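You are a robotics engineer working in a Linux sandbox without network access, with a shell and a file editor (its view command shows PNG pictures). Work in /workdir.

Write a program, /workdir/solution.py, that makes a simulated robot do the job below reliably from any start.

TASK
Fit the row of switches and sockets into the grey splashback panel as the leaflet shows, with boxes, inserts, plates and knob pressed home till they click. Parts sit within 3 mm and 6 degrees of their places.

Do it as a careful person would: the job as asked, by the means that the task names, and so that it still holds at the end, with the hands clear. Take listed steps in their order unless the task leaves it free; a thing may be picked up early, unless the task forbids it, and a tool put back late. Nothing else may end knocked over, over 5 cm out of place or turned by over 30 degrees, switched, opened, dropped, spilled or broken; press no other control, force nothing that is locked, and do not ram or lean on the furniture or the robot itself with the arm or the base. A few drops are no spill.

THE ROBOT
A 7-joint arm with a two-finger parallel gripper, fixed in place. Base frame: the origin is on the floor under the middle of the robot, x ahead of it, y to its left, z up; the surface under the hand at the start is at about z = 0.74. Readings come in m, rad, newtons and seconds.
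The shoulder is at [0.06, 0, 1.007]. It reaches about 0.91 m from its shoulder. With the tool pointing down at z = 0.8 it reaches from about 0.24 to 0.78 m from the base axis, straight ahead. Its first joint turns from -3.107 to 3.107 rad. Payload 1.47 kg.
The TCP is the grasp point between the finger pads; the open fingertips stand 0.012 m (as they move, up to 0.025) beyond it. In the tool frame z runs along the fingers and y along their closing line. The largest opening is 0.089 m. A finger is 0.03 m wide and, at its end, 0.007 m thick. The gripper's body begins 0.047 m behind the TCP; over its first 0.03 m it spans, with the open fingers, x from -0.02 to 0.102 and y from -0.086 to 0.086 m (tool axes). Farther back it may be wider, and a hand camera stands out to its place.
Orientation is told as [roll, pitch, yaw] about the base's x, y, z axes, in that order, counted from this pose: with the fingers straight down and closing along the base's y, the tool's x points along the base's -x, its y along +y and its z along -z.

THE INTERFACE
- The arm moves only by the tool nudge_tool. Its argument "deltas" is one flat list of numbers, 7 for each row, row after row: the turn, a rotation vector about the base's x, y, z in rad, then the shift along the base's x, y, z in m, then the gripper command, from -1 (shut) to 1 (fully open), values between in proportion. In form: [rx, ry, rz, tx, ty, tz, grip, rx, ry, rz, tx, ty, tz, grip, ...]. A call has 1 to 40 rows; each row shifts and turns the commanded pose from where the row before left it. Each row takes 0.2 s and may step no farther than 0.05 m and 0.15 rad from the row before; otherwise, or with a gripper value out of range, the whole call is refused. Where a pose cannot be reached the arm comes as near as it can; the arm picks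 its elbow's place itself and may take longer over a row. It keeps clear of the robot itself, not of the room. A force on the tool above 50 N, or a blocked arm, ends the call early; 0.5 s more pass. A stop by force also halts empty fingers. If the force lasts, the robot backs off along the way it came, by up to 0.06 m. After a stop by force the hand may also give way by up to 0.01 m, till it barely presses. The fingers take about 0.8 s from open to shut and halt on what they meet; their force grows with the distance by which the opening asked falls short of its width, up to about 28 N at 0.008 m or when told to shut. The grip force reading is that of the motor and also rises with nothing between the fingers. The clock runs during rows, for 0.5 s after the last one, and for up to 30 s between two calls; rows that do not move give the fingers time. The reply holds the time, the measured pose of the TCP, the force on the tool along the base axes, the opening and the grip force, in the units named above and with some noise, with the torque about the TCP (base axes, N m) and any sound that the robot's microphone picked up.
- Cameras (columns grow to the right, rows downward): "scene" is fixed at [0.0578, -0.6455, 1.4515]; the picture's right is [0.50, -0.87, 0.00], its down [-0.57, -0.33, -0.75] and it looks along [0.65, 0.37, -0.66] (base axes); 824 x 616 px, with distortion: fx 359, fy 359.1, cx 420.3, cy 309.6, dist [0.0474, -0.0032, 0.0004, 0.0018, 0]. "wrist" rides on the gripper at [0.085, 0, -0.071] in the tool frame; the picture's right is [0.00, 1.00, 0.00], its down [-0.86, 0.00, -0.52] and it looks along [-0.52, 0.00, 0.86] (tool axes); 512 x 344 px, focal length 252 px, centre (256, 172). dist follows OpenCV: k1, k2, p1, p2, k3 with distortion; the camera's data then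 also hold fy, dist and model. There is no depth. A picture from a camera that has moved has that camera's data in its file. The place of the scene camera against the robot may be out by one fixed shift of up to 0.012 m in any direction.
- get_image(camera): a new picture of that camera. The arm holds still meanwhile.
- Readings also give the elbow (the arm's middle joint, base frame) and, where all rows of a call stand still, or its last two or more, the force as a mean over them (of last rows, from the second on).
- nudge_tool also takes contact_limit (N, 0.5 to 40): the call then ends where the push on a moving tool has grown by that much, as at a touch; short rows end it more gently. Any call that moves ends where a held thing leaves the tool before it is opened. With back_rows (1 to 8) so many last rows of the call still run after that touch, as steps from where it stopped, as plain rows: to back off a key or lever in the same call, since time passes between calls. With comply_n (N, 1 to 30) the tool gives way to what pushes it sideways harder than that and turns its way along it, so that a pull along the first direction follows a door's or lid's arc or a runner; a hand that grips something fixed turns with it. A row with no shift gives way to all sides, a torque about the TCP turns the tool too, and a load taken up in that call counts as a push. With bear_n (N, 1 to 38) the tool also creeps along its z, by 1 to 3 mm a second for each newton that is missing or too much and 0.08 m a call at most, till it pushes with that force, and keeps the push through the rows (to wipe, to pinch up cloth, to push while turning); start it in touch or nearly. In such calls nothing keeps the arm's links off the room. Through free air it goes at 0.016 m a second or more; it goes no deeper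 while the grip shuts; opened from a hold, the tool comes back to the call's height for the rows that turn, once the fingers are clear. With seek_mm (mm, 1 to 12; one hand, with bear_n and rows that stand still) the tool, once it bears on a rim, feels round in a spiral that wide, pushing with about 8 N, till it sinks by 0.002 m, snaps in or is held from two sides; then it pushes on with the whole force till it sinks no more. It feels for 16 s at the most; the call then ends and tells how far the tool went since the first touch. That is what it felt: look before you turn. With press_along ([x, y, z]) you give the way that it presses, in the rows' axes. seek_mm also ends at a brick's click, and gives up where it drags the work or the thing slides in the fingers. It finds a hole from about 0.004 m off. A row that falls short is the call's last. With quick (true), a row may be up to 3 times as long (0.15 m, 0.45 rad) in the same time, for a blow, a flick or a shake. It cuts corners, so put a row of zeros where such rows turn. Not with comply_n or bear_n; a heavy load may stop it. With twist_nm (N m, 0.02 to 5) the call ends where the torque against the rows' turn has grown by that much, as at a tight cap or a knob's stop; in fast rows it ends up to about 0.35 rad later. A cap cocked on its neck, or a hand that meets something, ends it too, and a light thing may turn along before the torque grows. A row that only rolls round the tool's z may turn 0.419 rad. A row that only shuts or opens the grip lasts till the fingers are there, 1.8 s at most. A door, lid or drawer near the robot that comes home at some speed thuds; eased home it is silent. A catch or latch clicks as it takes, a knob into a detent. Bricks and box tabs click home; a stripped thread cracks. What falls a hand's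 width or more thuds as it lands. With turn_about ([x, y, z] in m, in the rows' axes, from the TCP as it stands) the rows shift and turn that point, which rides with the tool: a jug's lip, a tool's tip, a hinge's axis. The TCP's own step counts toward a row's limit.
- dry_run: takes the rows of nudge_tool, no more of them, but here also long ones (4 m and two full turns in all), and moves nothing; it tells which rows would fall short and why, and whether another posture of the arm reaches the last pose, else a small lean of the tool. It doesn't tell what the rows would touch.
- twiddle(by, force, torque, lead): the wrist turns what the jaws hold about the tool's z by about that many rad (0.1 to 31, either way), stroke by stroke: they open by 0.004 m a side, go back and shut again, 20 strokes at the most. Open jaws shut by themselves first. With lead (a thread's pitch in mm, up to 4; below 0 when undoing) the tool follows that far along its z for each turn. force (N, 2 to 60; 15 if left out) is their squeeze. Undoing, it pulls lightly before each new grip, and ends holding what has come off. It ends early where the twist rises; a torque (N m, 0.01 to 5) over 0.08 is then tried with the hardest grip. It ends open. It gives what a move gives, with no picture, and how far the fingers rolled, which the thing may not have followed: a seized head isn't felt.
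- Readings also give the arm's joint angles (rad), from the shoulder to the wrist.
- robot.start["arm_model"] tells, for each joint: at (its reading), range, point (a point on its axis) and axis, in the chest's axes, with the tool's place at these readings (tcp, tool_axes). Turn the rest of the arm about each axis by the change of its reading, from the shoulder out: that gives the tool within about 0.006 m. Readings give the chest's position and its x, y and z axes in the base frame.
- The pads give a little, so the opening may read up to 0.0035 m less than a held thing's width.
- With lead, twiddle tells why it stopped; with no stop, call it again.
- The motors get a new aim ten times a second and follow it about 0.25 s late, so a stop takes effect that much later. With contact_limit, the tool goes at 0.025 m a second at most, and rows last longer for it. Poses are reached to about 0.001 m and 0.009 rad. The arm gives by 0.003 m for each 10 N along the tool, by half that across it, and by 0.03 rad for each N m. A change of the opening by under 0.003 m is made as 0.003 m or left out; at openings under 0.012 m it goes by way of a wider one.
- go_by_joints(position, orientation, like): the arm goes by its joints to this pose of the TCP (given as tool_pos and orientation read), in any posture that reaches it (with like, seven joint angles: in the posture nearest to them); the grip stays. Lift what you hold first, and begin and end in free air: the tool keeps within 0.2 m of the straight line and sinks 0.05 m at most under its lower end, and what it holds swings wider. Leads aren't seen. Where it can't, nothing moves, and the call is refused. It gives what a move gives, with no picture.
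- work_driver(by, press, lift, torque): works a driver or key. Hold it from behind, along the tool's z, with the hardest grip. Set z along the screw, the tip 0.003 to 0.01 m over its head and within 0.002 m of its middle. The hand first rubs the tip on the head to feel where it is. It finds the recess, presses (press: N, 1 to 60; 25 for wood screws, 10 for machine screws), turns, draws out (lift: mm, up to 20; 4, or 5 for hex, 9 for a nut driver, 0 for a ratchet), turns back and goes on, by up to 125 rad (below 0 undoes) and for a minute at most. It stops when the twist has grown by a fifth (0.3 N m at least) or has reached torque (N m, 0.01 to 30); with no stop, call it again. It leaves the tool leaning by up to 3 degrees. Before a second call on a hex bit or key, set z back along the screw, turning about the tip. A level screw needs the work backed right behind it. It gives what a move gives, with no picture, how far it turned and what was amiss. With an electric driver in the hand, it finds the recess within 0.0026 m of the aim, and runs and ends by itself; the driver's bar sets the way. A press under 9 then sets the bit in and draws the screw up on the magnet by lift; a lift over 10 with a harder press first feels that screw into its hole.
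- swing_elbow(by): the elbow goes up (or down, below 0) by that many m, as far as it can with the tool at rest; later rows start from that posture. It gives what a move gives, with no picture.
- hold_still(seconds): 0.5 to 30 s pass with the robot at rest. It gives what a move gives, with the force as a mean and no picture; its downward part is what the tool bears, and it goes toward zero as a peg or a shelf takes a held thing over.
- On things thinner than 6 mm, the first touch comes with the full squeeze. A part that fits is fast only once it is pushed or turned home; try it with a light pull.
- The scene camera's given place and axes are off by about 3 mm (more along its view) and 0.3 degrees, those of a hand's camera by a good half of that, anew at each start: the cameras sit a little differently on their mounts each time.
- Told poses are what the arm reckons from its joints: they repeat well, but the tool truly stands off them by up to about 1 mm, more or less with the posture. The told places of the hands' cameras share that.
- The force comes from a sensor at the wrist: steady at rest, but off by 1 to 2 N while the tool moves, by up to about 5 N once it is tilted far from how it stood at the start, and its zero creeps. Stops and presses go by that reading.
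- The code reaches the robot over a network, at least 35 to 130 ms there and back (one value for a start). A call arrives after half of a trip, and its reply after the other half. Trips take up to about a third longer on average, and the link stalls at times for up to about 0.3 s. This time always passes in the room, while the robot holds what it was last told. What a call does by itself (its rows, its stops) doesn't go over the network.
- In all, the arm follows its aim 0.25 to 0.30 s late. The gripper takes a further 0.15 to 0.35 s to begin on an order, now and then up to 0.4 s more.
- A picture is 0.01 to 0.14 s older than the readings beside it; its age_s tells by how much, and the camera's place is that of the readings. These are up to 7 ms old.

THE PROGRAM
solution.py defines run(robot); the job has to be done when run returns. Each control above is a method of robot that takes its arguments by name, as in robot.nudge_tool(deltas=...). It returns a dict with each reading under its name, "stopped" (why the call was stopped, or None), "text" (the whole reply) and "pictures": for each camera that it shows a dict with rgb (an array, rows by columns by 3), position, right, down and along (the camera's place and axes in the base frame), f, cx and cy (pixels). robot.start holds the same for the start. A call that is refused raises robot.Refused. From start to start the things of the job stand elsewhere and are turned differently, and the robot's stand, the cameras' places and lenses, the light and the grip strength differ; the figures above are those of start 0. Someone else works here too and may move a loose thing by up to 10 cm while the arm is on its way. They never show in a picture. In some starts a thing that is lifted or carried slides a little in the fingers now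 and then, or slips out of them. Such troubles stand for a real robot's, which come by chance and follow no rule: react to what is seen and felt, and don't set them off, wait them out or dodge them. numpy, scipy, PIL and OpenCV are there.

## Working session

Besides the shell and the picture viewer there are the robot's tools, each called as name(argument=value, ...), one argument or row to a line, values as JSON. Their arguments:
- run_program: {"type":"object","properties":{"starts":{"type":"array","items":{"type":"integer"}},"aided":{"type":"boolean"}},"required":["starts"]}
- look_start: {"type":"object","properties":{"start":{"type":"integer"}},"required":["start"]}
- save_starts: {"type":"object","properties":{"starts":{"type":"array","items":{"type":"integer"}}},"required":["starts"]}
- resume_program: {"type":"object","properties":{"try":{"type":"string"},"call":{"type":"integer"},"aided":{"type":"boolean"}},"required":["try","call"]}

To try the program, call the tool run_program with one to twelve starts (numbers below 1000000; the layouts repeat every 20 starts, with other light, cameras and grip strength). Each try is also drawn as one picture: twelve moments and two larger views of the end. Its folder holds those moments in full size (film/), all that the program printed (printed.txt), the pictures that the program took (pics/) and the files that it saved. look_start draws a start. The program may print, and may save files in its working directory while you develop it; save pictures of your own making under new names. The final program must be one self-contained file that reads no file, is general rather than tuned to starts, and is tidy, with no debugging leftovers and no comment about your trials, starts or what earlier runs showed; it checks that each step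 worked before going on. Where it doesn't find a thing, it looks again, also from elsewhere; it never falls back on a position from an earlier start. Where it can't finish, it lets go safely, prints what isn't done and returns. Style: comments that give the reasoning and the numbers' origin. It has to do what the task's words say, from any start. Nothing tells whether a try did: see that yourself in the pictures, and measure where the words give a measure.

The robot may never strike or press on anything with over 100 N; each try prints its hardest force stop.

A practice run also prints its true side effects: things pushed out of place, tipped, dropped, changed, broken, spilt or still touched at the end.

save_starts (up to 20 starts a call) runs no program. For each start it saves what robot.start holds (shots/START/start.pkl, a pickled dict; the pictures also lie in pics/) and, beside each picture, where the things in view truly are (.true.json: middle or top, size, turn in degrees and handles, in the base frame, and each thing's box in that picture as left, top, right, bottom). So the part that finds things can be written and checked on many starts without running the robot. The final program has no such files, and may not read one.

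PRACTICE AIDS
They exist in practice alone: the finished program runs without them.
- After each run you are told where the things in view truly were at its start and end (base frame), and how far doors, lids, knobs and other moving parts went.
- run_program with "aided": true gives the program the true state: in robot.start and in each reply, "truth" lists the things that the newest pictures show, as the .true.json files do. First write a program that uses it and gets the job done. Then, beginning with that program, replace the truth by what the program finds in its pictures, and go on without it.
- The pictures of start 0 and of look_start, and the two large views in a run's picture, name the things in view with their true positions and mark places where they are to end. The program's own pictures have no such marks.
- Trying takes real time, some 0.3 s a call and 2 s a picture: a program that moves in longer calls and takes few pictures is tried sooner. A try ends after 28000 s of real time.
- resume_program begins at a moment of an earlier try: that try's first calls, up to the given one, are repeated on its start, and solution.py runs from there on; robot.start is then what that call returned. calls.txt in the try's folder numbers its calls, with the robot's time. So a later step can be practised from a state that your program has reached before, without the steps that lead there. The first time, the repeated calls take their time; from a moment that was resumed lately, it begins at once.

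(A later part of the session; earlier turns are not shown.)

```bash
cd /workdir; cat src/50_handle.py src/60_fit.py
```

```text
# ---------------------------------------------------------------------------------------------
# Gripping.  A part is fitted from an upright grip.  One that lies out of reach of that, or too
# near something else, is first taken with a leaning or off-centre grip and laid on a free spot.
# ---------------------------------------------------------------------------------------------
HOVER = 0.09                # the last look at a part is from this far above its grip
Grasp = namedtuple("Grasp", "p R opening upright inside")


class Handler(Bench):
    def fitting_axes(self, held, goal):
        """The tool's axes that bring a held part to `goal`, the least twisted of those in reach."""
        if held.kind.round:
            level = rot(np.cross(held.R[:, 2], -UP))        # undoes a tilt in the fingers
            options = [tool_axes(self.panel.yaw + np.pi / 2) @ level]
        else:
            options = [goal.R @ rot_z(2 * np.pi * way / held.kind.ways) @ held.R.T
                       for way in range(held.kind.ways)]
        options = [(abs(to_polar(goal.p, R)[5]), R) for R in options]
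        twist, R = min(options, key=lambda option: option[0])
        return R if twist < TWIST_LIMIT - 0.3 else None

    def grip_pose(self, thing, heading, lean, shift):
        """Where the pads cover the part's middle (moved by `shift`) with their lowest corner at
        the height that the kind allows."""
        kind, R = thing.kind, tool_axes(heading, lean)
        low = kind.fit.tips if lean == 0 or kind in INSERTS else kind.fit.tips / 2 + 0.001
        depth, slope = kind.outlines[0].top - low, np.tan(abs(lean)) + 1e-6
        inward = (min(depth / slope, 0.03 * np.cos(lean)) - depth * slope) / 2
        side = 1.0 if lean >= 0 else -1.0
        corner = thing.p + (shift - side * inward) * unit(heading) + low * UP
        return corner - R @ [-side * 0.015, 0.0, tip_length(kind.fit.width)], R

    def plan_grasp(self, thing, goal):
        """The best free grip on a part that is to go to `goal`, or None."""
        kind, width = thing.kind, thing.kind.fit.width
        obstacles = [o for o in self.obstacles(but=thing) if o.distance(thing.p) < 0.2]
        if kind.round:
            headings, skews, shifts = azimuth(thing.p) + np.arange(-11, 12) / 4, [0.0], [0.0, 0.007]
        else:
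            headings = thing.yaw + np.arange(np.pi / 2, 2.4 * np.pi, kind.repeats)
            skews, shifts = [0.0, 0.15, -0.15, 0.3, -0.3], [0.0, 0.007, 0.014]
        shifts = shifts + [-shift for shift in shifts[1:]]
        for upright in (True, False):
            best, least, inside = None, np.inf, upright and kind is BOX
            openings = [BOX_ENTRY] if inside else [width + 0.016, width + 0.008]
            hands = [hand_points(BOX_HOLD if inside else opening) for opening in openings]
            for heading, skew, lean, shift in product(
                    headings, [0.0] if upright else skews,
                    [0.0] if upright else np.arange(-7, 8) * 0.14, [0.0] if inside else shifts):
                p, R = self.grip_pose(thing, heading + skew, lean, shift)
                if inside:
                    p = thing.p + (kind.fit.pad + tip_length(BOX_ENTRY)) * UP
                cost = (2 * abs(lean) + 4 * abs(skew) + 60 * abs(shift)
                        + 0.2 * abs(to_polar(p, R)[5]))
                if cost > least or not (reachable(p, R) and reachable(p + 0.07 * UP, R)):
                    continue
                if upright:
                    fitting = self.fitting_axes(thing.seen_from(p, R), goal)
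                    if fitting is None or abs(shift) > 0.01:
                        continue
                    cost += 0.2 * abs(to_polar(goal.p, fitting)[5])
                # The part should not be hidden behind the panel in the last look at it.
                cost += 1.5 * np.mean(screened(thing.corners(), p + HOVER * UP + R @ CAMERA_AT,
                                               self.panel))
                for opening, hand in zip(openings, hands):
                    points = p + hand @ R.T
                    room = min([0.012] + [o.distance(points).min() for o in obstacles])
                    total = cost + 120 * (0.012 - room) + 75 * (openings[0] - opening)
                    if room > 0.002 and points[-40:, 2].min() > TABLE + 0.012 and total < least:
                        best, least = Grasp(p, R, opening, upright, inside), total
            if best:
                return best
        return None

    def approach(self, thing, goal):
        """Goes over a part and looks at it again, until the grip suits what is seen.  Gives the
        part and the grip, or None if it is not there."""
        grasp = self.plan_grasp(thing, goal)
        for _ in range(4):
            if grasp is None:
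                raise Trouble(f"there is no room to grip the {thing.kind.name}")
            self.arm.set_opening(MAX_OPENING)
            self.travel(grasp.p + HOVER * UP, grasp.R)
            seen = [t for t in self.notice(self.look(), thing.p, 0.16) if t.kind is thing.kind]
            if not seen:
                self.loose = [t for t in self.loose if t is not thing]
                return None
            thing = max(seen, key=lambda t: t.score - 3 * np.linalg.norm(t.p - thing.p))
            last, grasp = grasp, self.plan_grasp(thing, goal)
            if grasp and thing.score > 0.55 and np.linalg.norm(grasp.p - last.p) < 0.03:
                return thing, grasp
        self.loose.remove(thing)
        return None

    def grip(self, thing, grasp):
        """Lowers the fingers round or into the part, moves them onto it and checks the hold."""
        arm, name = self.arm, thing.kind.name
        width, asked = (BOX_HOLD, BOX_SPREAD) if grasp.inside else (thing.kind.fit.width, 0.0)
        arm.set_opening(grasp.opening)
        self.travel(grasp.p + 0.055 * UP, grasp.R)
        if arm.line(grasp.p + 0.003 * grasp.inside * UP, step=0.005, contact_limit=6.0):
            if grasp.inside:
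                arm.feel_down(0.006, step=0.002)
        if arm.p[2] > grasp.p[2] + 0.002:
            arm.rise(0.05)
            raise Trouble(f"the fingers met something on their way to the {name}")
        arm.set_opening(asked)
        if abs(arm.opening - width) > 0.005:
            arm.set_opening(grasp.opening if grasp.inside else max(grasp.opening, arm.opening + 0.006))
            arm.rise(0.05)
            raise Trouble(f"the fingers did not take the {name} as they should")
        self.loose = [t for t in self.loose if t is not thing]
        # The fingers centre the part and square it up.
        held = thing.seen_from(arm.p, arm.R)
        held.p[1] = 0.0
        if grasp.inside:
            held.p[0] = 0.0
        if not thing.kind.round:
            askew = wrap(thing.yaw - np.arctan2(arm.R[1, 1], arm.R[0, 1]), np.pi / 2)
            held.R = arm.R.T @ rot_z(-askew) @ thing.R
        self.held, self.hold = held, arm.opening

    def let_go(self):
        """Takes the fingers off the part and lifts them; gives the part."""
        arm = self.arm
        thing, self.held = self.held.moved(arm.p, arm.R), None
        inside = thing.kind is BOX and self.hold < 0.05
        arm.set_opening(BOX_ENTRY if inside else min(arm.opening + 0.008, MAX_OPENING))
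        arm.rise(0.045 if inside else 0.03, step=0.01)
        return thing

    def set_down(self):
        """Lowers the held part onto the nearest spot with room round it for an upright grip;
        gives that spot."""
        arm, thing = self.arm, self.held.moved(self.arm.p, self.arm.R)
        obstacles, stance = self.obstacles(), to_polar(*arm.aim)
        hang = thing.p[2] - thing.corners()[:, 2].min()
        spots = ground_grid(self.panel.p, 0.7, 0.02, self.panel.p[2]).reshape(-1, 3)
        reach = np.linalg.norm((spots - SHOULDER)[:, :2], axis=1)
        room = np.min([o.distance(spots) for o in obstacles], 0) - np.max(thing.kind.half)
        cost = np.linalg.norm(spots - thing.p, axis=1) - 8 * np.minimum(room, 0.055)
        usable = (self.ground.find_simplex(spots[:, :2]) >= 0) & (reach < 0.69) & (room > 0.01)
        for spot in spots[usable][np.argsort(cost[usable])]:
            R = rot_z(azimuth(spot) - stance[0]) @ arm.aim[1]
            p = spot + hang * UP - R @ self.held.p
            if reachable(p, R) and self.clearance(p + self.body() @ R.T, obstacles) > 0.008:
                break
        else:
            raise Trouble(f"there is no free spot for the {thing.kind.name}")
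        self.travel(p + 0.012 * UP, R)
        arm.feel_down(0.02, limit=3.0)
        self.check_hold()
        return spot

    def lay_aside(self):
        spot = self.set_down()
        thing = self.let_go()
        thing = Thing(thing.kind, at_height(thing.p, spot[2]), rot_z(thing.yaw))
        thing.match = thing.likeness = thing.visible = 1.0
        self.loose.append(thing)

    def fetch(self, goal):
        """Ends with a part of the goal's kind in an upright grip."""
        surveys = 0
        for _ in range(12):
            candidates = self.candidates(goal.kind)
            if not candidates:
                if surveys == 2:
                    break
                surveys += 1
                self.survey()
                continue
            # Of the boxes, take the one nearest to the robot: that makes room for the others.
            sure = candidates[:self.still_wanted(goal.kind)]
            found = self.approach(min(sure, key=lambda t: radius(t.p) - t.score), goal)
            if found:
                self.grip(*found)
                if found[1].upright:
                    return
                self.lay_aside()
        raise Missing(f"the {goal.kind.name} is not to be found")


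# ---------------------------------------------------------------------------------------------
# Fitting.
# ---------------------------------------------------------------------------------------------
# The leaflet's steps in order, with each part's place in the row from left to right.
STEPS = [*[(BOX, x) for x in SLOTS], *zip(INSERTS, SLOTS), (FRAME, 0.0), *zip(PLATES, SLOTS),
         (KNOB, SLOTS[1])]


class Fitter(Retriever):
    def measure_held(self, goal):
        """Looks at the part in the fingers, in front of the row so that it stands out."""
        arm, kind = self.arm, self.held.kind
        held = Thing(CLOSE_UP.get(kind, kind), self.held.p, self.held.R)
        R = self.fitting_axes(held, goal)
        self.travel(goal.world([0.0, -0.09, 0.1 - kind.fit.seat]) - R @ held.p, R)
        view = self.look()
        view.show_between_fingers()

        def fitted(guess, shifts, turns, reaches):
            freedom = np.r_[np.abs(held.R.T) @ shifts, np.abs(held.R.T) @ turns]
            return view.fit(guess.moved(arm.p, arm.R), freedom, reaches=reaches)

        # Mostly it sits as it was gripped; else it has slid along the pads or turned between them.
        best = fitted(held, [0.0015, 0.0003, 0.0003], [0.005] * 3, (5, 4, 2.5, 1.5, 1.5))
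        enough, pivot = best.match + 0.15, tip_length(arm.opening) * UP
        for slid, pitch in product((0.0, 0.004), (0.0, 0.12, -0.12)):
            if best.match > 0.72:
                break
            guess = Thing(held.kind, held.p + slid * UP - pivot, held.R).moved(pivot, rot([0, pitch, 0]))
            thing = fitted(guess, [0.002, 0.0004, 0.0015], [0.01, 0.04, 0.01], (9, 6, 4, 2.5, 1.5, 1.5))
            if thing.match > max(best.match, enough):
                best = thing
        log('  match', best.match, enough - 0.15)
        if best.match > 0.45:
            self.held = Thing(kind, best.p, best.R).seen_from(arm.p, arm.R)
        return best.match > 0.45

    def lower_in(self, goal, spread):
        """Lowers the held part into its place; tells whether it went in.  The clearances are
        about 0.5 mm, and a push sideways would tip the part or unseat the one below.  So where
        it lands on the rim it is lifted and tried, lightly, at the next spot of a spiral."""
        arm, fit = self.arm, goal.kind.fit
        R = self.fitting_axes(self.held, goal)
        seated = goal.p - R @ self.held.p
        above = seated + (fit.rim + 0.002 - fit.seat) * UP

        def level():
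            return arm.p[2] - seated[2] + fit.seat

        self.travel(above, R)
        arm.settle(above, R)
        for n in range(1, 8):
            # After a touch the arm aims at where it was pushed to: going on follows a chamfer.
            before = np.inf
            while fit.release + 0.001 < level() < before - 0.0007:
                before = level()
                if before > fit.rim - 0.008:
                    arm.feel_down(before - max(fit.release, fit.rim - 0.01), step=0.001)
                else:
                    arm.feel_down(before - fit.release, limit=5.0, step=0.002)
                self.check_hold()
                log('   try', n, (goal.local(self.held.moved(arm.p, arm.R).p) + fit.seat * UP) * 1e3, turn_between(R, arm.R)[2] * 1e3)
            if level() < fit.caught:
                return True
            arm.follow([(at_height(arm.p, above[2]), arm.R),
                        (above + spread * np.sqrt(n / 6) * unit(2.4 * n), R)], step=0.01)
        arm.rise(0.01)
        return False

    def touch(self, pad, high):
        """Feels how far the face under the fingertips stands above `pad`.  A part that stands
        more than `high` has caught on an edge: it is rubbed about until it drops."""
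        arm = self.arm
        arm.feel_down(arm.tip_height - pad[2] + 0.005, step=0.001 if self.held else 0.003)
        for radius in (0.002, 0.003, 0.0045):
            log('  touch', (arm.tip_height - pad[2]) * 1e3)
            if arm.tip_height - pad[2] < high:
                break
            arm.rub(radius)
        return arm.tip_height - pad[2]

    def press_home(self, goal):
        """Presses on the part's middle, harder step by step, until it has clicked and so has
        anything under it that came loose.  Gives how high it then stands above its seat, and
        whether that is home: unlatched, a part stands 1.3 mm higher."""
        arm, fit = self.arm, goal.kind.fit
        wanted, before = sum(thing.kind is not FRAME for thing in {*self.fitted, goal}), arm.clicks
        pad = goal.world([0.0, 0.0, fit.pad])
        clear = goal.p[2] + goal.kind.height + 0.012
        if self.held is None:           # in a held box the fingertips are on its floor already
            arm.rise(max(clear - arm.tip_height, 0.0))
            arm.set_opening(fit.spread)
            arm.follow([(at_height(pad, arm.p[2]), arm.aim[1]),
                        (pad + (0.012 + tip_length(fit.spread)) * UP, arm.aim[1])], step=0.01)
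        proud = self.touch(pad, 0.005 if self.held else 0.003)
        if -0.003 < proud < 0.008:
            proud = arm.press((22.0, 30.0, 38.0), lambda: arm.clicks >= wanted) - pad[2]
        log('  proud', proud * 1e3, arm.clicks, wanted)
        if self.held is None:
            arm.rise(max(clear - arm.tip_height, 0.0))
        return proud, abs(proud) < (0.002 if arm.clicks >= min(wanted, before + 1) else 0.0006)

    def settle_frame(self, goal):
        """The frame has no catch: it drops over the inserts' metal plates, or else rests 4 mm
        higher on them.  Feels its ends in turn; tells whether both are down."""
        arm, down = self.arm, []
        arm.set_opening(0.0)
        for x in (-0.141, 0.141) * 3:
            pad = goal.world([x, 0.0, FRAME.height])
            self.travel(pad + (0.016 + tip_length(0.0)) * UP, tool_axes(goal.yaw + np.pi / 2))
            down.append(abs(self.touch(pad, 0.0014)) < 0.0014)
            arm.rise(0.015)
            if down[-2:] == [True, True]:
                return True
        return False

    def take_back(self, goal, proud):
        """Lifts a part that has not gone home off its place, to start afresh with it."""
        thing = Thing(goal.kind, goal.p + proud * UP, goal.R)
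        heading = np.arctan2(self.arm.R[1, 0], self.arm.R[0, 0])
        p, R = self.grip_pose(thing, heading, 0.0, 0.0)
        self.grip(thing, Grasp(p, R, goal.kind.fit.width + 0.009, True, False))
        self.arm.rise(0.02, step=0.004)

    def fit_part(self, goal):
        kind = goal.kind
        self.fetch(goal)
        # A part may slide in the fingers at any time, so it is measured anew for each search.
        for spread in (0.001, 0.0014, 0.002):
            if kind is not BOX:
                self.measure_held(goal)
            if self.lower_in(goal, spread):
                break
        else:
            raise Trouble(f"the {kind.name} does not go in")
        if kind is not BOX:
            self.let_go()
        if kind is FRAME:
            if not self.settle_frame(goal):
                raise Missing("the frame is high")
        else:
            for _ in range(2):
                proud, home = self.press_home(goal)
                if home:
                    break
            else:
                if self.held is None:
                    self.take_back(goal, proud)
                raise Trouble(f"the {kind.name} did not click home")
            if self.held:
                self.let_go()
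        self.fitted.append(goal)

    def do_job(self):
        """Gives the names of the parts that could not be fitted."""
        if self.panel is None:
            self.measure_panel()
            self.survey()
            for hole in self.holes():   # the boxes will shut them for good
                self.retrieve(hole)
        for kind, x in STEPS[len(self.fitted):]:
            goal = Thing(kind, self.panel.world([x, 0.0, kind.fit.seat]), self.panel.R)
            for _ in range(6):
                try:
                    if self.held:
                        self.lay_aside()
                    self.fit_part(goal)
                    break
                except Missing as trouble:
                    print(trouble)
                    return
                except Dropped as drop:
                    print(drop)
                    self.arm.rise(0.03)
                    self.arm.set_opening(MAX_OPENING)
                    view = self.look_down(azimuth(drop.thing.p), radius(drop.thing.p))
                    self.notice(view, drop.thing.p, 0.2)
                    log('DROP at', self.panel.local(drop.thing.p) * 1e3, _err(drop.thing))
                except Trouble as trouble:
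                    print(trouble)
            else:
                return


def run(robot):
    fitter = Fitter(robot)
    try:
        fitter.do_job()
    except Trouble as trouble:
        print(trouble)
    fitter.arm.set_opening(MAX_OPENING)
    fitter.look_down(azimuth(fitter.panel.p), radius(fitter.panel.p))
```

```bash
cd /workdir; cat src/30_vision.py src/35_measure.py
```

```text
# ---------------------------------------------------------------------------------------------
# Seeing.  Colour only proposes places; a part counts as found where its outline fits the edges.
# ---------------------------------------------------------------------------------------------
BENCH_TINT = np.array([1.13, 1.0, 0.84])    # the bench's colour where the white parts are neutral


def sample(image, uv):
    flat = np.asarray(uv, np.float32).reshape(-1, 2)
    pad = np.zeros((512 - len(flat) % 512, 2), np.float32)  # remap wants a modest 2-D map
    out = cv2.remap(image, np.vstack([flat, pad]).reshape(-1, 512, 2), None, cv2.INTER_LINEAR,
                    borderMode=cv2.BORDER_CONSTANT)
    return out.reshape(-1, *image.shape[2:])[:len(flat)].reshape(np.shape(uv)[:-1] + image.shape[2:])


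def bench_colour(rgb):
    """The median of the brownish pixels."""
    pixels = cv2.GaussianBlur(rgb.astype(np.float32), (0, 0), 1.5)[::3, ::3].reshape(-1, 3) + 1
    warmth = pixels[:, 0] / pixels[:, 2]
    brown = (warmth > 1.17) & (warmth < 1.8) & (pixels[:, 1] > 30) & (pixels[:, 1] > pixels[:, 2])
    return np.median(pixels[brown] if brown.sum() > 200 else pixels, axis=0)


def white_balance(pictures):
    """The gains that give the bench in these pictures its true tint."""
    colours = np.array([bench_colour(picture["rgb"]) for picture in pictures])
    return BENCH_TINT / np.median(colours / colours[:, 1:2], axis=0)


def screened(points, eye, screen):
    """Which of the points a thing hides from an eye above it."""
    rise = (screen.p[2] + screen.kind.height - points[..., 2]) / (eye[2] - points[..., 2])
    return (rise > 0) & np.any([screen.distance(points + (share * rise)[..., None] * (eye - points))
                                < 0.001 for share in (0.33, 0.66, 0.98)], axis=0)


class View:
    """A picture of the hand camera, with the camera's pose and the fingers masked out."""

    def __init__(self, picture, tool, opening, gains, mount):
        self.picture = picture
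        self.f = picture["f"]
        self.centre = np.array([picture["cx"], picture["cy"]]) - 0.5    # counted to pixel middles
        self.set_mount(mount)
        rgb = picture["rgb"].astype(np.float32) * np.float32(gains)
        self.rgb = cv2.GaussianBlur(rgb / np.float32(bench_colour(rgb)[1]), (0, 0), 0.7)
        self.level = cv2.GaussianBlur(self.rgb.mean(2), (0, 0), 3) + 0.15
        self.channels = cv2.split(cv2.GaussianBlur(self.rgb, (0, 0), 1.0) + 0.03)
        self.mixes = {}
        self.tool, self.opening, self.between_fingers = tool, opening, False
        clear = np.zeros(rgb.shape[:2], np.uint8)
        clear[3:-3, 3:-3] = 1
        half, tip = opening / 2, tip_length(opening)
        pad = [(half, tip), (half + 0.007, tip), (half, tip - 0.04), (half + 0.015, tip - 0.04)]
        link = [(half - 0.002, tip - 0.038), (half + 0.015, tip - 0.038), (half + 0.04, -0.055),
                (max(half - 0.02, 0), -0.055)]
        for side in (-1, 1):
            for profile in (pad, link):
                corners = np.array([(x, side * y, z) for y, z in profile for x in (-0.015, 0.015)])
                uv = self.project(tool[0] + corners @ tool[1].T)
                cv2.fillConvexPoly(clear, cv2.convexHull(np.round(uv).astype(np.int32)), 0)
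        self.clear = cv2.erode(clear, np.ones((7, 7), np.uint8)).astype(np.float32)

    def show_between_fingers(self):
        """For a held part: the camera looks between the pads, so they hide nothing there."""
        self.between_fingers = True

    def set_mount(self, mount):
        """Corrects the told pose by a shift and a turn in the camera's own axes."""
        axes = np.array([self.picture[k] for k in ("right", "down", "along")]).T
        self.at = self.picture["position"] + axes @ mount[:3]
        self.axes = axes @ rot(mount[3:])

    def project(self, points):
        q = (points - self.at) @ self.axes
        return self.centre + self.f * q[..., :2] / np.maximum(q[..., 2:], 1e-3)

    def slopes(self, points):
        """Pixels moved per metre of each point's shift: an array (..., 2, 3)."""
        q = (points - self.at) @ self.axes
        depth = np.maximum(q[..., 2], 1e-3)[..., None, None]
        return self.f / depth * (self.axes.T[:2] - q[..., :2, None] / depth * self.axes.T[2])

    def sees(self, points, screens=()):
        seen = sample(self.clear, self.project(points)) > 0.9
        if self.between_fingers:
            q = (points - self.tool[0]) @ self.tool[1]
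            seen |= (np.abs(q[..., 1]) < self.opening / 2 + 0.002) & (np.abs(q[..., 0]) < 0.03)
        for screen in screens:
            seen &= ~screened(points, self.at, screen)
        return seen

    def mix(self, weights):
        """A colour mix and its gradient, the latter relative to the brightness thereabouts."""
        if weights not in self.mixes:
            image = self.rgb @ np.float32(weights)
            soft = cv2.GaussianBlur(image, (0, 0), 0.9)
            gradient = np.dstack([cv2.Sobel(soft, -1, 1, 0), cv2.Sobel(soft, -1, 0, 1)])
            self.mixes[weights] = image, gradient / (8 * self.level[..., None])
        return self.mixes[weights]

    def colour_class(self, name):
        """1 where a pixel has that colour.  The bounds lie about midway between the classes."""
        r, g, b = self.channels
        neutral = (b > 0.84 * r) & (b < 1.2 * r)
        found = {"orange": (r > 1.9 * g) & (b < 0.72 * g + 0.03),
                 "red": (r > 1.6 * g) & (b > 0.75 * g),
                 "blue": (b > 1.8 * r) & (b > 1.3 * g),
                 "green": (g > 1.35 * r) & (g > 1.15 * b),
                 "black": neutral & (g < 0.85),
                 "white": neutral & (g > 0.9),
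                 "slate": (b > 1.03 * r) & (b < 1.7 * r)}[name]
        return found * self.clear

    def rim(self, thing, outline):
        """The outline as seen from here.  A wall that faces the camera shows its foot and, if it
        looks wide enough, its top; any other only its top.  Gives these points, their numbers
        on the outline and their outward normals in the picture."""
        tops, feet = thing.world(outline.tops), thing.world(outline.feet)
        normals = outline.normals @ thing.R.T
        sight = self.at - tops
        facing = np.sum(normals * sight, 1)
        slopes = self.slopes(tops)
        along = np.einsum("nij,nj->ni", slopes, np.cross(thing.R[:, 2], normals))
        across = along[:, ::-1] * [1, -1] / np.linalg.norm(along, axis=1)[:, None]
        across *= np.sign(np.einsum("ni,nij,nj->n", across, slopes, normals))[:, None]
        width = np.einsum("ni,nij,nj->n", across, slopes, feet - tops)
        show_top, show_foot = (facing < 0) | (width > 3), facing > 0
        if outline.hole and np.isscalar(outline.half):      # at its sides the near rim hides it
            show_foot = facing > 0.5 * np.linalg.norm(sight[:, :2], axis=1)
        numbers = np.r_[np.flatnonzero(show_top), np.flatnonzero(show_foot)]
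        return np.vstack([tops[show_top], feet[show_foot]]), numbers, across[numbers]

    def edges(self, thing, reach, screens=()):
        """For each visible outline point: the point, the pixels it moves outward per metre, the
        way to the nearest strong edge (within about `reach` pixels), that edge's strength and
        the point's number."""
        found = [(np.zeros((0, 3)), np.zeros((0, 3)), np.zeros(0), np.zeros(0), np.zeros(0))]
        steps = np.arange(-reach - 1.5, reach + 1.6, 0.5)
        for i, outline in enumerate(thing.kind.outlines):
            points, numbers, across = self.rim(thing, outline)
            keep = self.sees(points, screens)
            if not keep.any():
                continue
            points, across = points[keep], across[keep]
            uv = self.project(points)
            grid = uv[:, None] + steps[None, :, None] * across[:, None]
            side = across[:, None, ::-1] * [1, -1]
            profile = sum(sample(self.mix(outline.mix)[0], grid + s * side) for s in (-1, 0, 1)) / 3
            drop = (profile[:, :-2] - profile[:, 2:]) / sample(self.level, uv)[:, None]
            inner = drop[:, 1:-1]
            peaks = (inner >= drop[:, :-2]) & (inner >= drop[:, 2:])
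            k = np.argmax(inner * peaks * np.exp(-0.5 * (steps[2:-2] / reach) ** 2), axis=1)
            rows = np.arange(len(k))
            before, best, after = (drop[rows, k + j] for j in range(3))
            shift = 0.5 * (before - after) / np.minimum(before - 2 * best + after, -1e-6)
            found.append((points, np.einsum("ni,nij->nj", across, self.slopes(points)),
                          steps[2:-2][k] + 0.5 * np.clip(shift, -1, 1), best * peaks[rows, k],
                          1000 * i + numbers[keep]))
        return [np.concatenate(column) for column in zip(*found)]

    def fit(self, thing, freedom=None, screens=(), reaches=(4, 3, 2, 1.5, 1.5)):
        """Moves the thing onto the edges.  `freedom` is how far it may plausibly be off along
        and about its own axes; by default it lies flat at its height."""
        if freedom is None:
            freedom = (0.01, 0.01, 0, 0, 0, 0 if thing.kind.round else 0.2)
        freedom, moved = np.array(freedom), np.zeros(6)
        for reach in reaches:
            points, slopes, gaps, strengths, numbers = self.edges(thing, reach, screens)
            A = np.c_[slopes @ thing.R, np.cross(points - thing.p, slopes) @ thing.R] * freedom
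            step = robust_step(A, gaps, strengths, reach, moved)
            moved += step
            thing.p = thing.p + thing.R @ (freedom * step)[:3]
            thing.R = thing.R @ rot((freedom * step)[3:])
        good = (np.abs(gaps - A @ step) < 0.9) & (strengths > 0.025)
        thing.visible = len(set(numbers)) / sum(len(o.tops) for o in thing.kind.outlines)
        thing.match = (len(set(numbers[good])) / max(len(set(numbers)), 1)
                       * min(thing.visible / 0.6, 1))
        return thing

    def likeness(self, thing, screens=()):
        """How well the thing's top shows its marks (a correlation), or else its plain colour."""
        face, top = thing.kind.face, thing.kind.outlines[0]
        if face is None:
            inside = (top.tops - top.middle) * [0.8, 0.8, 1]
            if np.max(top.half) > 0.1:
                inside = top.tops - 0.006 * top.normals
            points = thing.world(inside)
            points = points[self.sees(points, screens)]
            shown = sample(self.colour_class(thing.kind.colour), self.project(points))
            return shown.mean() if len(points) > 4 else 0.0
        points = thing.world(face.points)
        seen = self.sees(points, screens)
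        if face.pattern[seen].sum() < 0.7 * face.pattern.sum():
            return 0.0
        uv = self.project(points[seen])
        both = np.c_[sample(self.mix(face.mix)[0], uv) / sample(self.level, uv).mean(),
                     face.pattern[seen]]
        shading = np.c_[face.points[seen, :2], np.ones(len(uv))]
        shown, pattern = (both - shading @ np.linalg.lstsq(shading, both, rcond=None)[0]).T
        return shown @ pattern / np.sqrt((shown @ shown + len(uv) * 0.01 ** 2) * (pattern @ pattern))

    def place_near(self, kind, p, yaws, span, screens=()):
        """The best pose of a flat-lying part within `span` of p, by the gradient on its outline."""
        cell = max(1.3 * np.linalg.norm(p - self.at) / self.f, 0.001)
        shifts = ground_grid((0, 0), span, cell, 0.0).reshape(-1, 3)
        best, best_score = None, -np.inf
        for yaw in yaws:
            thing, score = Thing(kind, p, rot_z(yaw)), 0.0
            for outline in kind.outlines:
                points, _, across = self.rim(thing, outline)
                uv = self.project(points + shifts[:, None])
                gradient = sample(self.mix(outline.mix)[1], uv)
                drop = -np.sum(gradient * across, -1)
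                vote = drop * np.abs(drop) / (np.sum(gradient ** 2, -1) + 0.03 ** 2)
                score = score + (vote * sample(self.clear, uv)) @ self.sees(points, screens)
            if score.max() > best_score:
                best, best_score = Thing(kind, p + shifts[score.argmax()], thing.R), score.max()
        return best

    def proposals(self, kind, centre, span, z, yaws):
        """Poses round `centre` where a patch of the kind's colour and shape lies, best first."""
        shape = kind.outlines[0]
        cell = np.clip(np.max(shape.half) / 8, 0.002, 0.005)
        ground = ground_grid(centre, span, cell, z)
        uv = self.project(ground + shape.top * UP)
        patch, seen = sample(self.colour_class(kind.colour), uv), sample(self.clear, uv)
        around = ground_grid((0, 0), np.linalg.norm(shape.half) + 0.025, cell, 0.0)
        scores = []
        for yaw in yaws:
            gap = np.max([o.distance(around @ rot_z(yaw)) for o in kind.outlines
                          if o is shape or o.hole], axis=0)
            inside, outside = np.float32(gap < 0), np.float32((gap > 0.007) & (gap < 0.018))
            scores.append(cv2.filter2D(patch, -1, inside)
                          / np.maximum(cv2.filter2D(seen, -1, inside), 0.7 * inside.sum())
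                          - 0.7 * cv2.filter2D(patch, -1, outside / outside.sum()))
        score = cv2.GaussianBlur(np.max(scores, 0), (0, 0), 1)
        peaks = (score > 0.3) & (score >= cv2.dilate(score, np.ones((11, 11), np.uint8)))
        best = np.argsort(-score[peaks])[:16]
        return zip(ground[peaks][best], yaws[np.argmax(scores, 0)[peaks][best]])

    def identify(self, rough, kinds, screens=()):
        """Which of these kinds, and which way round, a fitted outline is."""
        options = [Thing(kind, rough.p, rough.R @ rot_z(quarter * np.pi / 2)) for kind in kinds
                   for quarter in range(4 // kind.ways if kind.face else 1)]
        thing = self.fit(max(options, key=lambda t: self.likeness(t, screens)), screens=screens)
        thing.likeness = self.likeness(thing, screens)
        return thing

    def find(self, kinds, centre, span, z, screens=()):
        """The parts of these kinds, which share an outline, that lie flat at height z round
        `centre`, best first."""
        shape = kinds[-1]
        step = 0.01 / np.max(shape.half)
        yaws = np.zeros(1) if shape.round else np.arange(0, shape.repeats, step)
        tries = [0.0] if shape.round else step * np.linspace(-1, 1, 9)
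        things = []
        for p, yaw in self.proposals(shape, centre, span, z, yaws):
            rough = self.fit(self.place_near(shape, p, yaw + tries, 0.012, screens), screens=screens)
            if rough.match < 0.3:
                continue
            thing = self.identify(rough, kinds, screens)
            if thing.match > 0.4 and thing.likeness > 0.3:
                things.append(thing)
        things.sort(key=lambda t: -t.match)
        return [t for i, t in enumerate(things) if all(u.distance(t.p) > 0 for u in things[:i])]


def edge_weights(gaps, strengths, reach):
    """One over the variance (0.4 pixels each) for clear edges, less for faint and stray ones."""
    return np.clip(strengths / 0.05, 0, 1) ** 2 / 0.4 ** 2 / (1 + (gaps / (0.35 * reach)) ** 2) ** 2


def robust_step(A, gaps, strengths, reach, so_far):
    """Reweighted least squares, for unknowns scaled to a spread of one about their start."""
    step = np.zeros(len(so_far))
    for _ in range(4):
        weighted = A.T * edge_weights(gaps - A @ step, strengths, reach)
        step = np.linalg.solve(weighted @ A + np.eye(len(step)), weighted @ gaps - so_far)
    return step


def find_panel(view):
    """The panel, with its x to the right as seen from the robot, or None."""
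    for panel in view.find([PANEL], view.at, 0.45, TABLE):
        if panel.match > 0.55:
            if panel.local(SHOULDER)[1] > 0:
                panel.R = rot_z(np.pi) @ panel.R
            return panel
    return None


def find_leaflet(view, panel):
    """The leaflet behind the panel, or None.  It is where the picture is white just inside the
    sheet's foot and sides, and not just outside them."""
    white = cv2.GaussianBlur(view.colour_class("white"), (0, 0), 2)
    edge = np.array([(x, 0.0, 0.0) for x in np.linspace(-0.19, 0.19, 20)]
                    + [(x, y, 0.0) for x in (-0.21, 0.21) for y in np.linspace(0.02, 0.12, 5)])
    inward = np.where(edge[:, 1:2] == 0, [0.0, 0.008, 0.0], edge * [-0.06, 0.0, 0.0])
    feet = panel.world([(x, y, 0.0) for x in np.arange(-0.25, 0.25, 0.01)
                        for y in np.arange(0.11, 0.34, 0.004)])
    best, best_score = None, 0.4
    for yaw in panel.yaw + np.arange(-0.3, 0.31, 0.025):
        R = rot_z(yaw) @ rot([LEAFLET_SLOPE, 0.0, 0.0])
        inside, outside = (sample(white, view.project(feet[:, None] + (edge + way * inward) @ R.T))
                           for way in (1, -1))
        score = (inside * (1 - outside)).mean(1)
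        if score.max() > best_score:
            best, best_score = Thing(LEAFLET, feet[score.argmax()] + 0.15 * R[:, 1], R), score.max()
    return best


def calibrate(views, panel):
    """Fits the panel's place and the camera's mount to several views at once; gives the mount.
    The spreads are the told ones: 2 mm and 3 mrad for the mount, a little more for each pose.
    The last two unknowns take up the widening of the board's and the holes' edges by blur."""
    spread = np.r_[0.01, 0.01, 0.05, [0.002] * 3, [0.003] * 3,
                   np.tile([0.0003] * 3 + [0.0007] * 3, len(views)), 0.3, 0.5]
    total = np.zeros(len(spread))
    for reach in (4, 3, 2, 1.5, 1.5):
        rows, gaps, strengths = [], [], []
        for i, view in enumerate(views):
            own = slice(9 + 6 * i, 15 + 6 * i)
            view.set_mount(total[3:9] + total[own])
            points, slopes, gap, strength, _ = view.edges(panel, reach)
            in_hole = np.abs(panel.local(points)[:, :2] / PANEL.half).max(1) < 0.9
            A = np.zeros((len(gap), len(spread)))
            A[:, :3] = np.c_[slopes[:, :2], np.cross(points - panel.p, slopes)[:, 2]]
            A[:, 3:9] = A[:, own] = -np.c_[slopes @ view.axes,
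                                           np.cross(points - view.at, slopes) @ view.axes]
            A[:, -2:] = np.c_[~in_hole, in_hole]
            rows.append(A * spread)
            gaps.append(gap - A[:, -2:] @ total[-2:])
            strengths.append(np.minimum(strength, 0.028))   # neighbouring points share errors
        step = spread * robust_step(np.vstack(rows), np.concatenate(gaps),
                                    np.concatenate(strengths), reach, total / spread)
        total += step
        panel.p, panel.R = panel.p + at_height(step, 0.0), rot_z(step[2]) @ panel.R
    return total[3:9]
```

```bash
cd /workdir; cat src/40_bench.py; cat tmp/mk.sh tmp/dev.py tmp/trap.py tmp/e31.py tmp/e24.py tmp/L tmp/Z
```

```text
# ---------------------------------------------------------------------------------------------
# The bench: what lies where, and how to move the hand over it.
# ---------------------------------------------------------------------------------------------
GROUPS = [[BOX], *[[kind] for kind in INSERTS], [FRAME], PLATES, [KNOB]]    # by shared outline


class Bench:
    def __init__(self, robot):
        self.robot, self.arm = robot, Arm(robot)
        self.gains, self.mount = None, np.zeros(6)
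        self.panel = self.leaflet = self.ground = None
        self.loose, self.fitted = [], []
        self.held = None                # the part in the fingers, in the tool's axes,
        self.hold = 0.0                 # and the opening at which they halted on it
        self.surveys = 0

    def look(self):
        picture = self.robot.get_image(camera="wrist")["pictures"]["wrist"]
        gains = white_balance([picture]) if self.gains is None else self.gains
        return View(picture, (self.arm.p, self.arm.R), self.arm.opening, gains, self.mount)

    def look_down(self, az, r):
        """A picture from 0.36 m above the bench; this lean turns the camera straight down."""
        self.travel(*from_polar(np.array([az, r, TABLE + 0.3, 0.0, -0.5, 0.0])))
        return self.look()

    def still_wanted(self, kind):
        return (4 if kind is BOX else 1) - sum(thing.kind is kind for thing in self.fitted)

    def candidates(self, kind):
        return sorted((t for t in self.loose if t.kind is kind), key=lambda t: -t.score)

    def obstacles(self, but=None):
        """All that stands on the bench; of doubtful sightings only as many as there are parts."""
        loose = [thing for group in GROUPS for kind in group
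                 for thing in self.candidates(kind)[:self.still_wanted(kind)]]
        return [thing for thing in [self.panel, self.leaflet, *self.fitted, *loose]
                if thing is not None and thing is not but]

    def clearance(self, points, obstacles):
        return min(thing.distance(points).min() for thing in obstacles)

    def body(self):
        points = hand_points(self.arm.opening)
        return points if self.held is None else np.vstack([points, self.held.corners()])

    def route(self, p, R, bulge):
        """Poses along an arc to p, R, drawn in by `bulge`, each as low as clears what is under
        it.  An empty hand stays above all loose parts, in case one has been moved."""
        start, end, body = to_polar(*self.arm.aim), to_polar(p, R), self.body()
        change = np.abs(end - start)
        length = np.hypot(change[0] * max(start[1], end[1]), change[1]) + 2 * bulge
        turn = np.linalg.norm(change[3:5]) + abs((end - start)[[0, 5]].sum())
        n = int(max(length / (0.035 if self.held is None else 0.02), turn / 0.13)) + 1
        stations = np.linspace(start, end, n + 1)
        stations[:, 1] -= bulge * np.sin(np.linspace(0, np.pi, n + 1))
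        poses = [from_polar(c) for c in stations]
        points = np.array([q + body @ axes.T for q, axes in poses])
        floor = np.full(points.shape[:2], TABLE + (0.075 if self.held is None else 0.045))
        for thing in self.obstacles(but=self.leaflet):
            near = flat_distance(thing.local(points), thing.kind.half) < 0.03
            floor[near] = np.maximum(floor[near], thing.p[2] + thing.kind.height + 0.012)
        heights = stations[:, 2] + np.maximum((floor - points[..., 2]).max(1), 0)
        apart = np.abs(np.subtract.outer(np.arange(n + 1), np.arange(n + 1)))
        heights = (heights - 0.015 * apart).max(1)          # climb ahead of what is high
        return [(at_height(q, z), axes) for (q, axes), z in zip(poses, heights)]

    def travel(self, p, R):
        """Up, over and down to p, R, keeping off the leaflet."""
        body = self.body()

        def room(route):
            points = np.array([q + body @ axes.T for q, axes in route[1:-1] or route])
            return self.leaflet.distance(points).min() if self.leaflet else 1.0

        routes = [self.route(p, R, 0.0)]
        for bulge in (0.03, 0.07, 0.12):
            if room(routes[-1]) < 0.015:
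                routes.append(self.route(p, R, bulge))
        arrived = self.arm.follow(max(routes, key=room) + [(p, R)])
        self.check_hold()
        if not arrived:
            raise Trouble("the arm was stopped on its way")

    def check_hold(self):
        if self.held is not None and abs(self.arm.opening - self.hold) > 0.0055:
            thing, self.held = self.held.moved(self.arm.p, self.arm.R), None
            raise Dropped(thing)

    def measure_panel(self):
        """Finds the panel and the leaflet, and calibrates the camera on the panel."""
        arm = self.arm
        arm.line(at_height(arm.p, max(arm.p[2], TABLE + 0.32)))
        ahead = azimuth(arm.p)
        arm.unwind(at_height(SHOULDER + 0.45 * unit(ahead), TABLE + 0.32))
        for r, turn in product((0.5, 0.6, 0.42), (0.0, -0.4, 0.4, -0.8, 0.8, -1.2, 1.2, -1.6, 1.6)):
            self.panel = find_panel(self.look_down(ahead + turn, r))
            if self.panel:
                break
        else:
            raise Trouble("the panel is not to be seen")
        for r in (0.55, 0.62, 0.68):
            view = self.look_down(azimuth(self.panel.p), r)
            panel = self.panel = find_panel(view) or self.panel
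            self.leaflet = find_leaflet(view, panel)
            if self.leaflet:
                break

        # Views from three sides part the mount's errors from the panel's place; one that leans
        # and one from nearer by part its shift from its turn.
        back, views = panel.yaw + np.pi / 2, []
        for turn, lean, distance in ((0.0, 0.35, 0.25), (1.57, 0.0, 0.27), (0.0, 0.0, 0.27),
                                     (-1.57, 0.0, 0.27), (0.0, 0.0, 0.2)):
            R = tool_axes(back + turn, lean)
            p = panel.p + PANEL_HEIGHT * UP - R @ (distance * CAMERA_ALONG + CAMERA_AT)
            if reachable(p, R):
                self.travel(p, R)
                views.append(self.look())

        # A light touch on the board gives its height as the arm reckons it.
        arm.set_opening(0.0)
        self.travel(panel.world([0.0, -0.052, PANEL_HEIGHT + 0.012 + tip_length(0.0)]),
                    tool_axes(back))
        if arm.feel_down(0.02) or abs(arm.tip_height - TABLE - PANEL_HEIGHT) > 0.005:
            raise Trouble("the panel is not where it was seen")
        panel.p[2] = arm.tip_height - PANEL_HEIGHT
        arm.rise(0.02)
        self.mount = calibrate(views, panel)
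        self.gains = white_balance([view.picture for view in views])

    def survey(self):
        """Looks over the whole bench, each time from other places."""
        self.arm.set_opening(MAX_OPENING)
        turns = azimuth(self.panel.p) + 0.42 * np.arange(-2, 3) + (0, 0.2, -0.2)[self.surveys % 3]
        near = (0.5, 0.44, 0.55)[self.surveys % 3]
        self.surveys += 1
        for r, azimuths in ((near, turns), (0.66, turns[::-1])):
            for az in azimuths:
                view = self.look_down(az, r)
                self.notice(view, view.at, 0.36)
        if self.ground is None:         # wherever a part has lain there is bench to put one on
            self.ground = Delaunay(np.vstack([t.corners() if t is self.panel else t.p
                                              for t in self.obstacles(but=self.leaflet)])[:, :2])

    def notice(self, view, centre, span):
        """Brings the list of loose parts up to date round `centre`; gives those seen now."""
        seen = [thing for group in GROUPS if any(map(self.still_wanted, group))
                for thing in view.find(group, centre, span, self.panel.p[2], [self.panel])
                if self.still_wanted(thing.kind) and thing.score > 0.35
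                and not (self.leaflet and self.leaflet.distance(thing.p) < 0)]
        for old in self.loose:
            # What is not found again where it should be in plain sight becomes doubtful.
            if (np.abs(old.p - centre)[:2].max() < span - 0.04
                    and view.sees(old.corners() + old.kind.height * UP, [self.panel]).all()):
                old.match *= 0.6
        for thing in sorted(seen, key=lambda t: -t.score):
            clash = [old for old in self.loose
                     if min(old.distance(thing.p), thing.distance(old.p)) < 0.005]
            if all(old.score < thing.score + 0.3 * (old.kind is thing.kind) for old in clash):
                self.loose = [old for old in self.loose if old not in clash] + [thing]
        self.loose = [thing for thing in self.loose if thing.score > 0.15]
        return [thing for thing in seen if thing in self.loose]


#!/bin/bash
# usage: mk.sh [-r RUN CALL] [experiment.py ...] -> solution.py = library + harness (+ experiment)
cd /workdir
cat src/[0-8]*.py tmp/dev.py > solution.py
if [ "$1" = "-r" ]; then echo "_RESUME=('$2',$3)" >> solution.py; shift 3; fi
if [ $# -gt 0 ]; then cat "$@" >> solution.py; fi
python3 -c "import ast;ast.parse(open('/workdir/solution.py').read())"

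# ------------------------------------------------------------------ dev harness
import pickle,time,traceback,functools
np.set_printoptions(precision=1,suppress=True,linewidth=200)
_L=open('log.txt','w'); _D={'n':0,'calls':0,'truth':None,'job':None,'t':0}
def _f(x):
    if isinstance(x,(float,np.floating)): return '%.4f'%x
    return str(x)
def log(*a): print('[%d|%.0f]'%(_D['calls'],_D['t']),*map(_f,a),file=_L,flush=True)
_print=print
def print(*a,**k):
    _print(*a,**k)
    if 'file' not in k: log('PRINT',*a)
class _Robot:
    def __init__(s,r): s._r=r; s.start=r.start; s.Refused=r.Refused
    def __getattr__(s,name):
        f=getattr(s._r,name)
        def g(**k):
            r=f(**k); _D['calls']+=1; _D['t']=r.get('t',_D['t'])
            if 'truth' in r: _D['truth']=r['truth']
            st=r.get('stopped')
            if st and 'changed by as much' not in st: log('STOPPED',name,st[:230])
            if r.get('heard') and r['heard']!='snap': log('heard',r['heard'])
            if 'short' in r['text'] and not st: log('TEXT',r['text'].split('chest axes')[-1].split('\n',1)[-1][:400].replace('\n',' / '))
            if name=='get_image':
                j=_D['job']; _D['n']+=1; a=j.arm; who=[f.name for f in traceback.extract_stack()[:-1] if f.name not in('look','w','look_down')][-1]
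                pickle.dump(dict(pic=r['pictures'][k['camera']],truth=r.get('truth'),reply={k:v for k,v in a.reply.items() if k not in('truth','pictures')},tag=who,mount=j.mount,gains=j.gains,panel=j.panel and (j.panel.p,j.panel.R),held=j.held and (j.held.kind.name,j.held.p,j.held.R),fitted=[(t.kind.name,t.p) for t in j.fitted]),open('d_%03d_%s.pkl'%(_D['n'],who),'wb'))
            return r
        return g
def _true(thing):
    key=thing.kind.name.split(); T=[t for t in _D['truth'] or [] if key[0] in t['name'] and key[-1] in t['name']]
    if not T: return None
    return min(T,key=lambda t:np.linalg.norm(t['centre']-thing.p))
def _err(thing):
    t=_true(thing)
    if t is None: return 'no truth'
    e=np.array(t['centre'])-thing.world([0,0,thing.kind.height/2])
    return 'true-est %s yaw %.1f tilt %s'%(_D['job'].panel.R.T@e*1e3,0 if thing.kind.round else np.degrees(wrap(np.radians(t['yaw'])-thing.yaw,2*np.pi/thing.kind.ways)),t['tilt'])
def _after(cls,name,fn):
    f=getattr(cls,name)
    def w(self,*a,**k):
        t0=time.time(); before=self.held if hasattr(self,'held') else None
        try: r=f(self,*a,**k)
        except Trouble as e: log('TROUBLE in',name,e); raise
        fn(self,r,a,before,time.time()-t0); return r
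    setattr(cls,name,w)
def _mp(s,r,a,b,dt):
    log('panel',s.panel.p*1e3,'yaw',s.panel.yaw,'mount',s.mount*1e3,'gains',np.round(s.gains,3)*100,'%.0fs'%dt)
_after(Fitter,'measure_panel',_mp)
def _sv(s,r,a,b,dt):
    log('survey %.0fs'%dt,[(t.kind.name[:5],round(float(t.score),2)) for t in s.loose])
_after(Fitter,'survey',_sv)
def _ap(s,r,a,b,dt):
    if not r: log('approach',a[0].kind.name,'NOT THERE'); return
    t,g=r; c=to_polar(g.p,g.R)
    log('approach #%d'%_D['n'],t.kind.name,'score %.2f'%t.score,_err(t),'r %.2f lean %.2f twist %.2f'%(c[1],np.hypot(c[3],c[4]),c[5]),'open %.0f'%(g.opening*1e3),'upright' if g.upright else 'RELOCATE','%.1fs'%dt)
_after(Fitter,'approach',_ap)
_after(Fitter,'grip',lambda s,r,a,b,dt:log('  grip %.1f'%(s.arm.opening*1e3),'F',s.arm.force,'q',np.array(s.arm.reply['joint angles'])))
def _mh(s,r,a,b,dt):
    t=s.held.moved(s.arm.p,s.arm.R)
    log('  held #%d'%_D['n'],r,'shift',(s.held.p-b.p)*1e3,'turn',turn_between(b.R,s.held.R)*1e3,_err(t),'open %.1f'%(s.arm.opening*1e3))
_after(Fitter,'measure_held',_mh)
def _li(s,r,a,b,dt):
    t=s.held.moved(s.arm.p,s.arm.R); log('  lower',r,a[0].local(t.p)*1e3,'F',s.arm.force)
_after(Fitter,'lower_in',_li)
_after(Fitter,'press_home',lambda s,r,a,b,dt:log('  pressed',_err(a[0])))
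_after(Fitter,'lay_aside',lambda s,r,a,b,dt:log('  laid aside at',s.panel.local(s.loose[-1].p)*1e3))
import io,os
_KINDS={k.name:k for k in [BOX,FRAME,KNOB,PANEL,LEAFLET,*INSERTS,*PLATES]}
def _pack(x):
    if isinstance(x,Thing): return ('THING',x.kind.name,{k:_pack(v) for k,v in x.__dict__.items() if k!='kind'})
    if isinstance(x,list): return [_pack(y) for y in x]
    return x
def _unpack(x):
    if isinstance(x,tuple) and len(x)==3 and isinstance(x[0],str) and x[0]=='THING':
        t=Thing(_KINDS[x[1]],np.zeros(3),np.eye(3)); t.__dict__.update({k:_unpack(v) for k,v in x[2].items()}); return t
    if isinstance(x,list): return [_unpack(y) for y in x]
    return x
def _snap(s,why):
    n=_D['calls']; pickle.dump(({k:_pack(v) for k,v in s.__dict__.items() if k not in('robot','arm')},s.arm.aim,s.arm.grip,s.arm.clicks),open('s_%04d.pkl'%n,'wb')); log('SNAP',n,why)
def _before(cls,name,fn):
    f=getattr(cls,name)
    def w(self,*a,**k): fn(self,a); return f(self,*a,**k)
    setattr(cls,name,w)
_before(Fitter,'fit_part',lambda s,a:_snap(s,'fit_part '+a[0].kind.name))
_RESUME=None
def _st(*a): pass
_init=Fitter.__init__
def _i(s,robot):
    _D['job']=s; _init(s,robot)
    if _RESUME:
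        import glob
        st,s.arm.aim,s.arm.grip,*c=pickle.load(open(glob.glob('/workdir/runs/%s*/s_%04d.pkl'%_RESUME)[0],'rb')); s.arm.clicks=c[0] if c else sum(f[1]!='cover frame' for f in st['fitted'])
        s.__dict__.update({k:_unpack(v) for k,v in st.items()}); _D['calls']=_RESUME[1]
Fitter.__init__=_i
_run=run
def run(robot):
    t0=time.time()
    try: _run(_Robot(robot))
    except Exception: log(traceback.format_exc()); raise
    j=_D['job']; bad=[]
    if _D['truth']:
        L=[t for t in _D['truth'] if t['name']=='leaflet']
        if L and j.leaflet: log('leaflet est-true',j.panel.R.T@(j.leaflet.p-L[0]['centre'])*1e3,'yaw',np.degrees(wrap(j.leaflet.yaw-np.radians(L[0]['yaw']),np.pi)))
        for step in [STEPS[8:]]:
            for kind,x in step:
                g=Thing(kind,j.panel.world([x,0,kind.fit.seat]),j.panel.R); t=_true(g); log('final',kind.name,_err(g),t and t['foot_top_z'])
                if t is None or np.linalg.norm(t['centre']-g.world([0,0,kind.height/2]))>0.0026 or t['tilt']>1 or (not kind.round and abs(wrap(np.radians(t['yaw'])-g.yaw,2*np.pi/kind.ways))>.05): bad.append(kind.name)
    log('RESULT','fitted',len(j.fitted),'bad',bad,'real %.0fs'%(time.time()-t0))
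def tp(j,name,look=True):
    """truth of a part in panel coordinates"""
    if look: j.look()
    T=[t for t in _D['truth'] or [] if name in t['name']]
    if not T:
        j.robot.get_image(camera='scene'); T=[t for t in _D['truth'] or [] if name in t['name']]
    if not T: return None
    t=T[0]; return j.panel.local(np.array(t['centre'])),wrap(np.radians(t['yaw'])-j.panel.yaw,np.pi/2),t['tilt'],t['foot_top_z']
def tip(j):
    a=j.arm; return j.panel.local(a.p+tip_length(a.opening)*a.R[:,2])
def st(j,tag,name,look=True):
    t=tp(j,name) if look else None
    log(tag,'tip',tip(j)*1e3,'F',j.panel.R.T@j.arm.force,'open %.1f'%(j.arm.opening*1e3),t and (t[0]*1e3,round(np.degrees(t[1])),t[2],t[3]),j.arm.reply['stopped'] and 'STOP')
    return t
def pose(j,q,R,opening=0.0):
    return j.panel.world(q)-tip_length(opening)*R[:,2],R
def drag(j,name,at,shift,turn,top,force=4.0):
    arm=j.arm; P=j.panel; R=tool_axes(P.yaw+np.pi/2-turn/2)
    arm.follow([(at_height(arm.p,max(arm.p[2],P.p[2]+0.09)),arm.aim[1]),pose(j,[at[0],at[1],0.07],R),pose(j,[at[0],at[1],top+0.008],R)],step=0.02)
    arm.feel_down(0.014); st(j,' touch',name,False)
    n=int(np.linalg.norm(shift)/0.003)+2
    arm.send([np.zeros(6)]*2+[np.r_[0,0,turn,P.R@np.r_[shift,0]]/n]*n,bear_n=force); arm.aim=arm.p,arm.R
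    st(j,' dragged',name,False)
    arm.follow([pose(j,[*tip(j)[:2],0.075],arm.R)],step=0.02)
class Geo:
    def __init__(s,j,hx,T): s.j=j; s.P=j.panel; s.hx=hx; s.T=T
    def at(s,y,z,l,o):
        P=s.P; R=tool_axes(P.yaw,l,P.yaw+np.pi/2)
        return P.world([s.hx,y,z])-o*(P.R@[0,np.cos(l),np.sin(l)])-tip_length(0)*R[:,2],R
    def edge(s,a,H): return np.array([0.047-(s.T-H)*np.sin(a)-0.055*np.cos(a),0.055*np.sin(a)+H*np.cos(a)])
    def along(s,a): return [float(x) for x in s.P.R@[0,np.cos(a),-np.sin(a)]]
    def rows(s,ps): return [np.r_[turn_between(a[1],b[1]),b[0]-a[0]] for a,b in zip(ps,ps[1:])]
_N=['dimmer plate']
def _st(j,tag): return st(j,tag,_N[0])
def true_thing(j,N):
    q,yaw,tilt,_=tp(j,N); k=_KINDS[N]
    return Thing(k,j.panel.world([q[0],q[1],0]),rot_z(j.panel.yaw+yaw))
def centre(j,N,hole):
    for k in range(7):
        t=true_thing(j,N); q=hole.local(t.p); yaw=wrap(t.yaw-hole.yaw,np.pi/2); log('plate at',q*1e3,np.degrees(yaw))
        if abs(q[0])<0.003 and abs(yaw)<0.07 and q[1]>0.0165: return True
        last=abs(q[0])<0.005 and abs(yaw)<0.1
        j.drag(hole,t,np.array([-1.15*q[0],(0.023 if last else 0.012)-q[1]]),-yaw)
    return False
def run(robot):
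    j=Fitter(_Robot(robot)); arm=j.arm; P=j.panel
    name,i=_CASE; _N[0]=name; hole=j.holes()[i]; T=_KINDS[name].outlines[0].top; n=0
    for _ in range(25):
        t=true_thing(j,name); x,y,_=hole.local(t.p); a=wrap(t.yaw-hole.yaw,np.pi/2); log('plate %.0f %.0f %.0f'%(x*1e3,y*1e3,np.degrees(a)))
        if abs(x)>0.0035 or abs(a)>0.07 or y<0.0165:
            ok=abs(x)<0.005 and abs(a)<0.1; j.drag(hole,t,np.array([-1.1*x,(0.023 if ok else 0.008)-y]),-a); continue
        log('ATTEMPT',j.tip_up(hole,T)); j.back_out(); n+=1
        if n==_COUNT: break
_CASE=('socket plate',2); _COUNT=5
def _st(j,tag):
    if tag in('closed','drawn','out','opened','released'): return st(j,tag,_N[0],tag in('closed','out'))
def run(robot):
    j=Fitter(_Robot(robot)); arm=j.arm
    if j.panel is None: j.measure_panel(); j.survey()
    P=j.panel
    _N[0]=[t['name'] for t in robot.start['truth']+_D['truth'] if 'plate' in t['name'] and P.distance(np.array(t['centre']))<-0.02][0]
    for h in j.holes(): j.retrieve(h)
    log('RESULT',[(t.kind.name,P.local(t.p)*1e3,t.score) for t in j.loose if t.kind.name==_N[0]])
#!/bin/bash
# usage: L [run] [grep] -> log of a run (default: last)
d=$(ls -d /workdir/runs/${1:-}* | tail -1); grep -E "${2:-.}" $d/log.txt | cut -c1-${3:-220}
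#!/usr/bin/env python3
import cv2,glob,sys,numpy as np
sys.path.insert(0,'/workdir/tmp'); from mont import mont
d=sorted(glob.glob('/workdir/runs/*'))[-1]; n=int(sys.argv[1]) if len(sys.argv)>1 else 8
fs=sorted(glob.glob(d+'/pics/*wrist.png'))[-n:]
ims=[np.clip((cv2.imread(f)[130:300,170:340]/255.)**0.6*255,0,255).astype(np.uint8) for f in fs]
mont(ims,'/workdir/tmp/m.png',4 if n<=8 else 6,1.7 if n<=8 else 1.3,[f[-13:-10] for f in fs])
```

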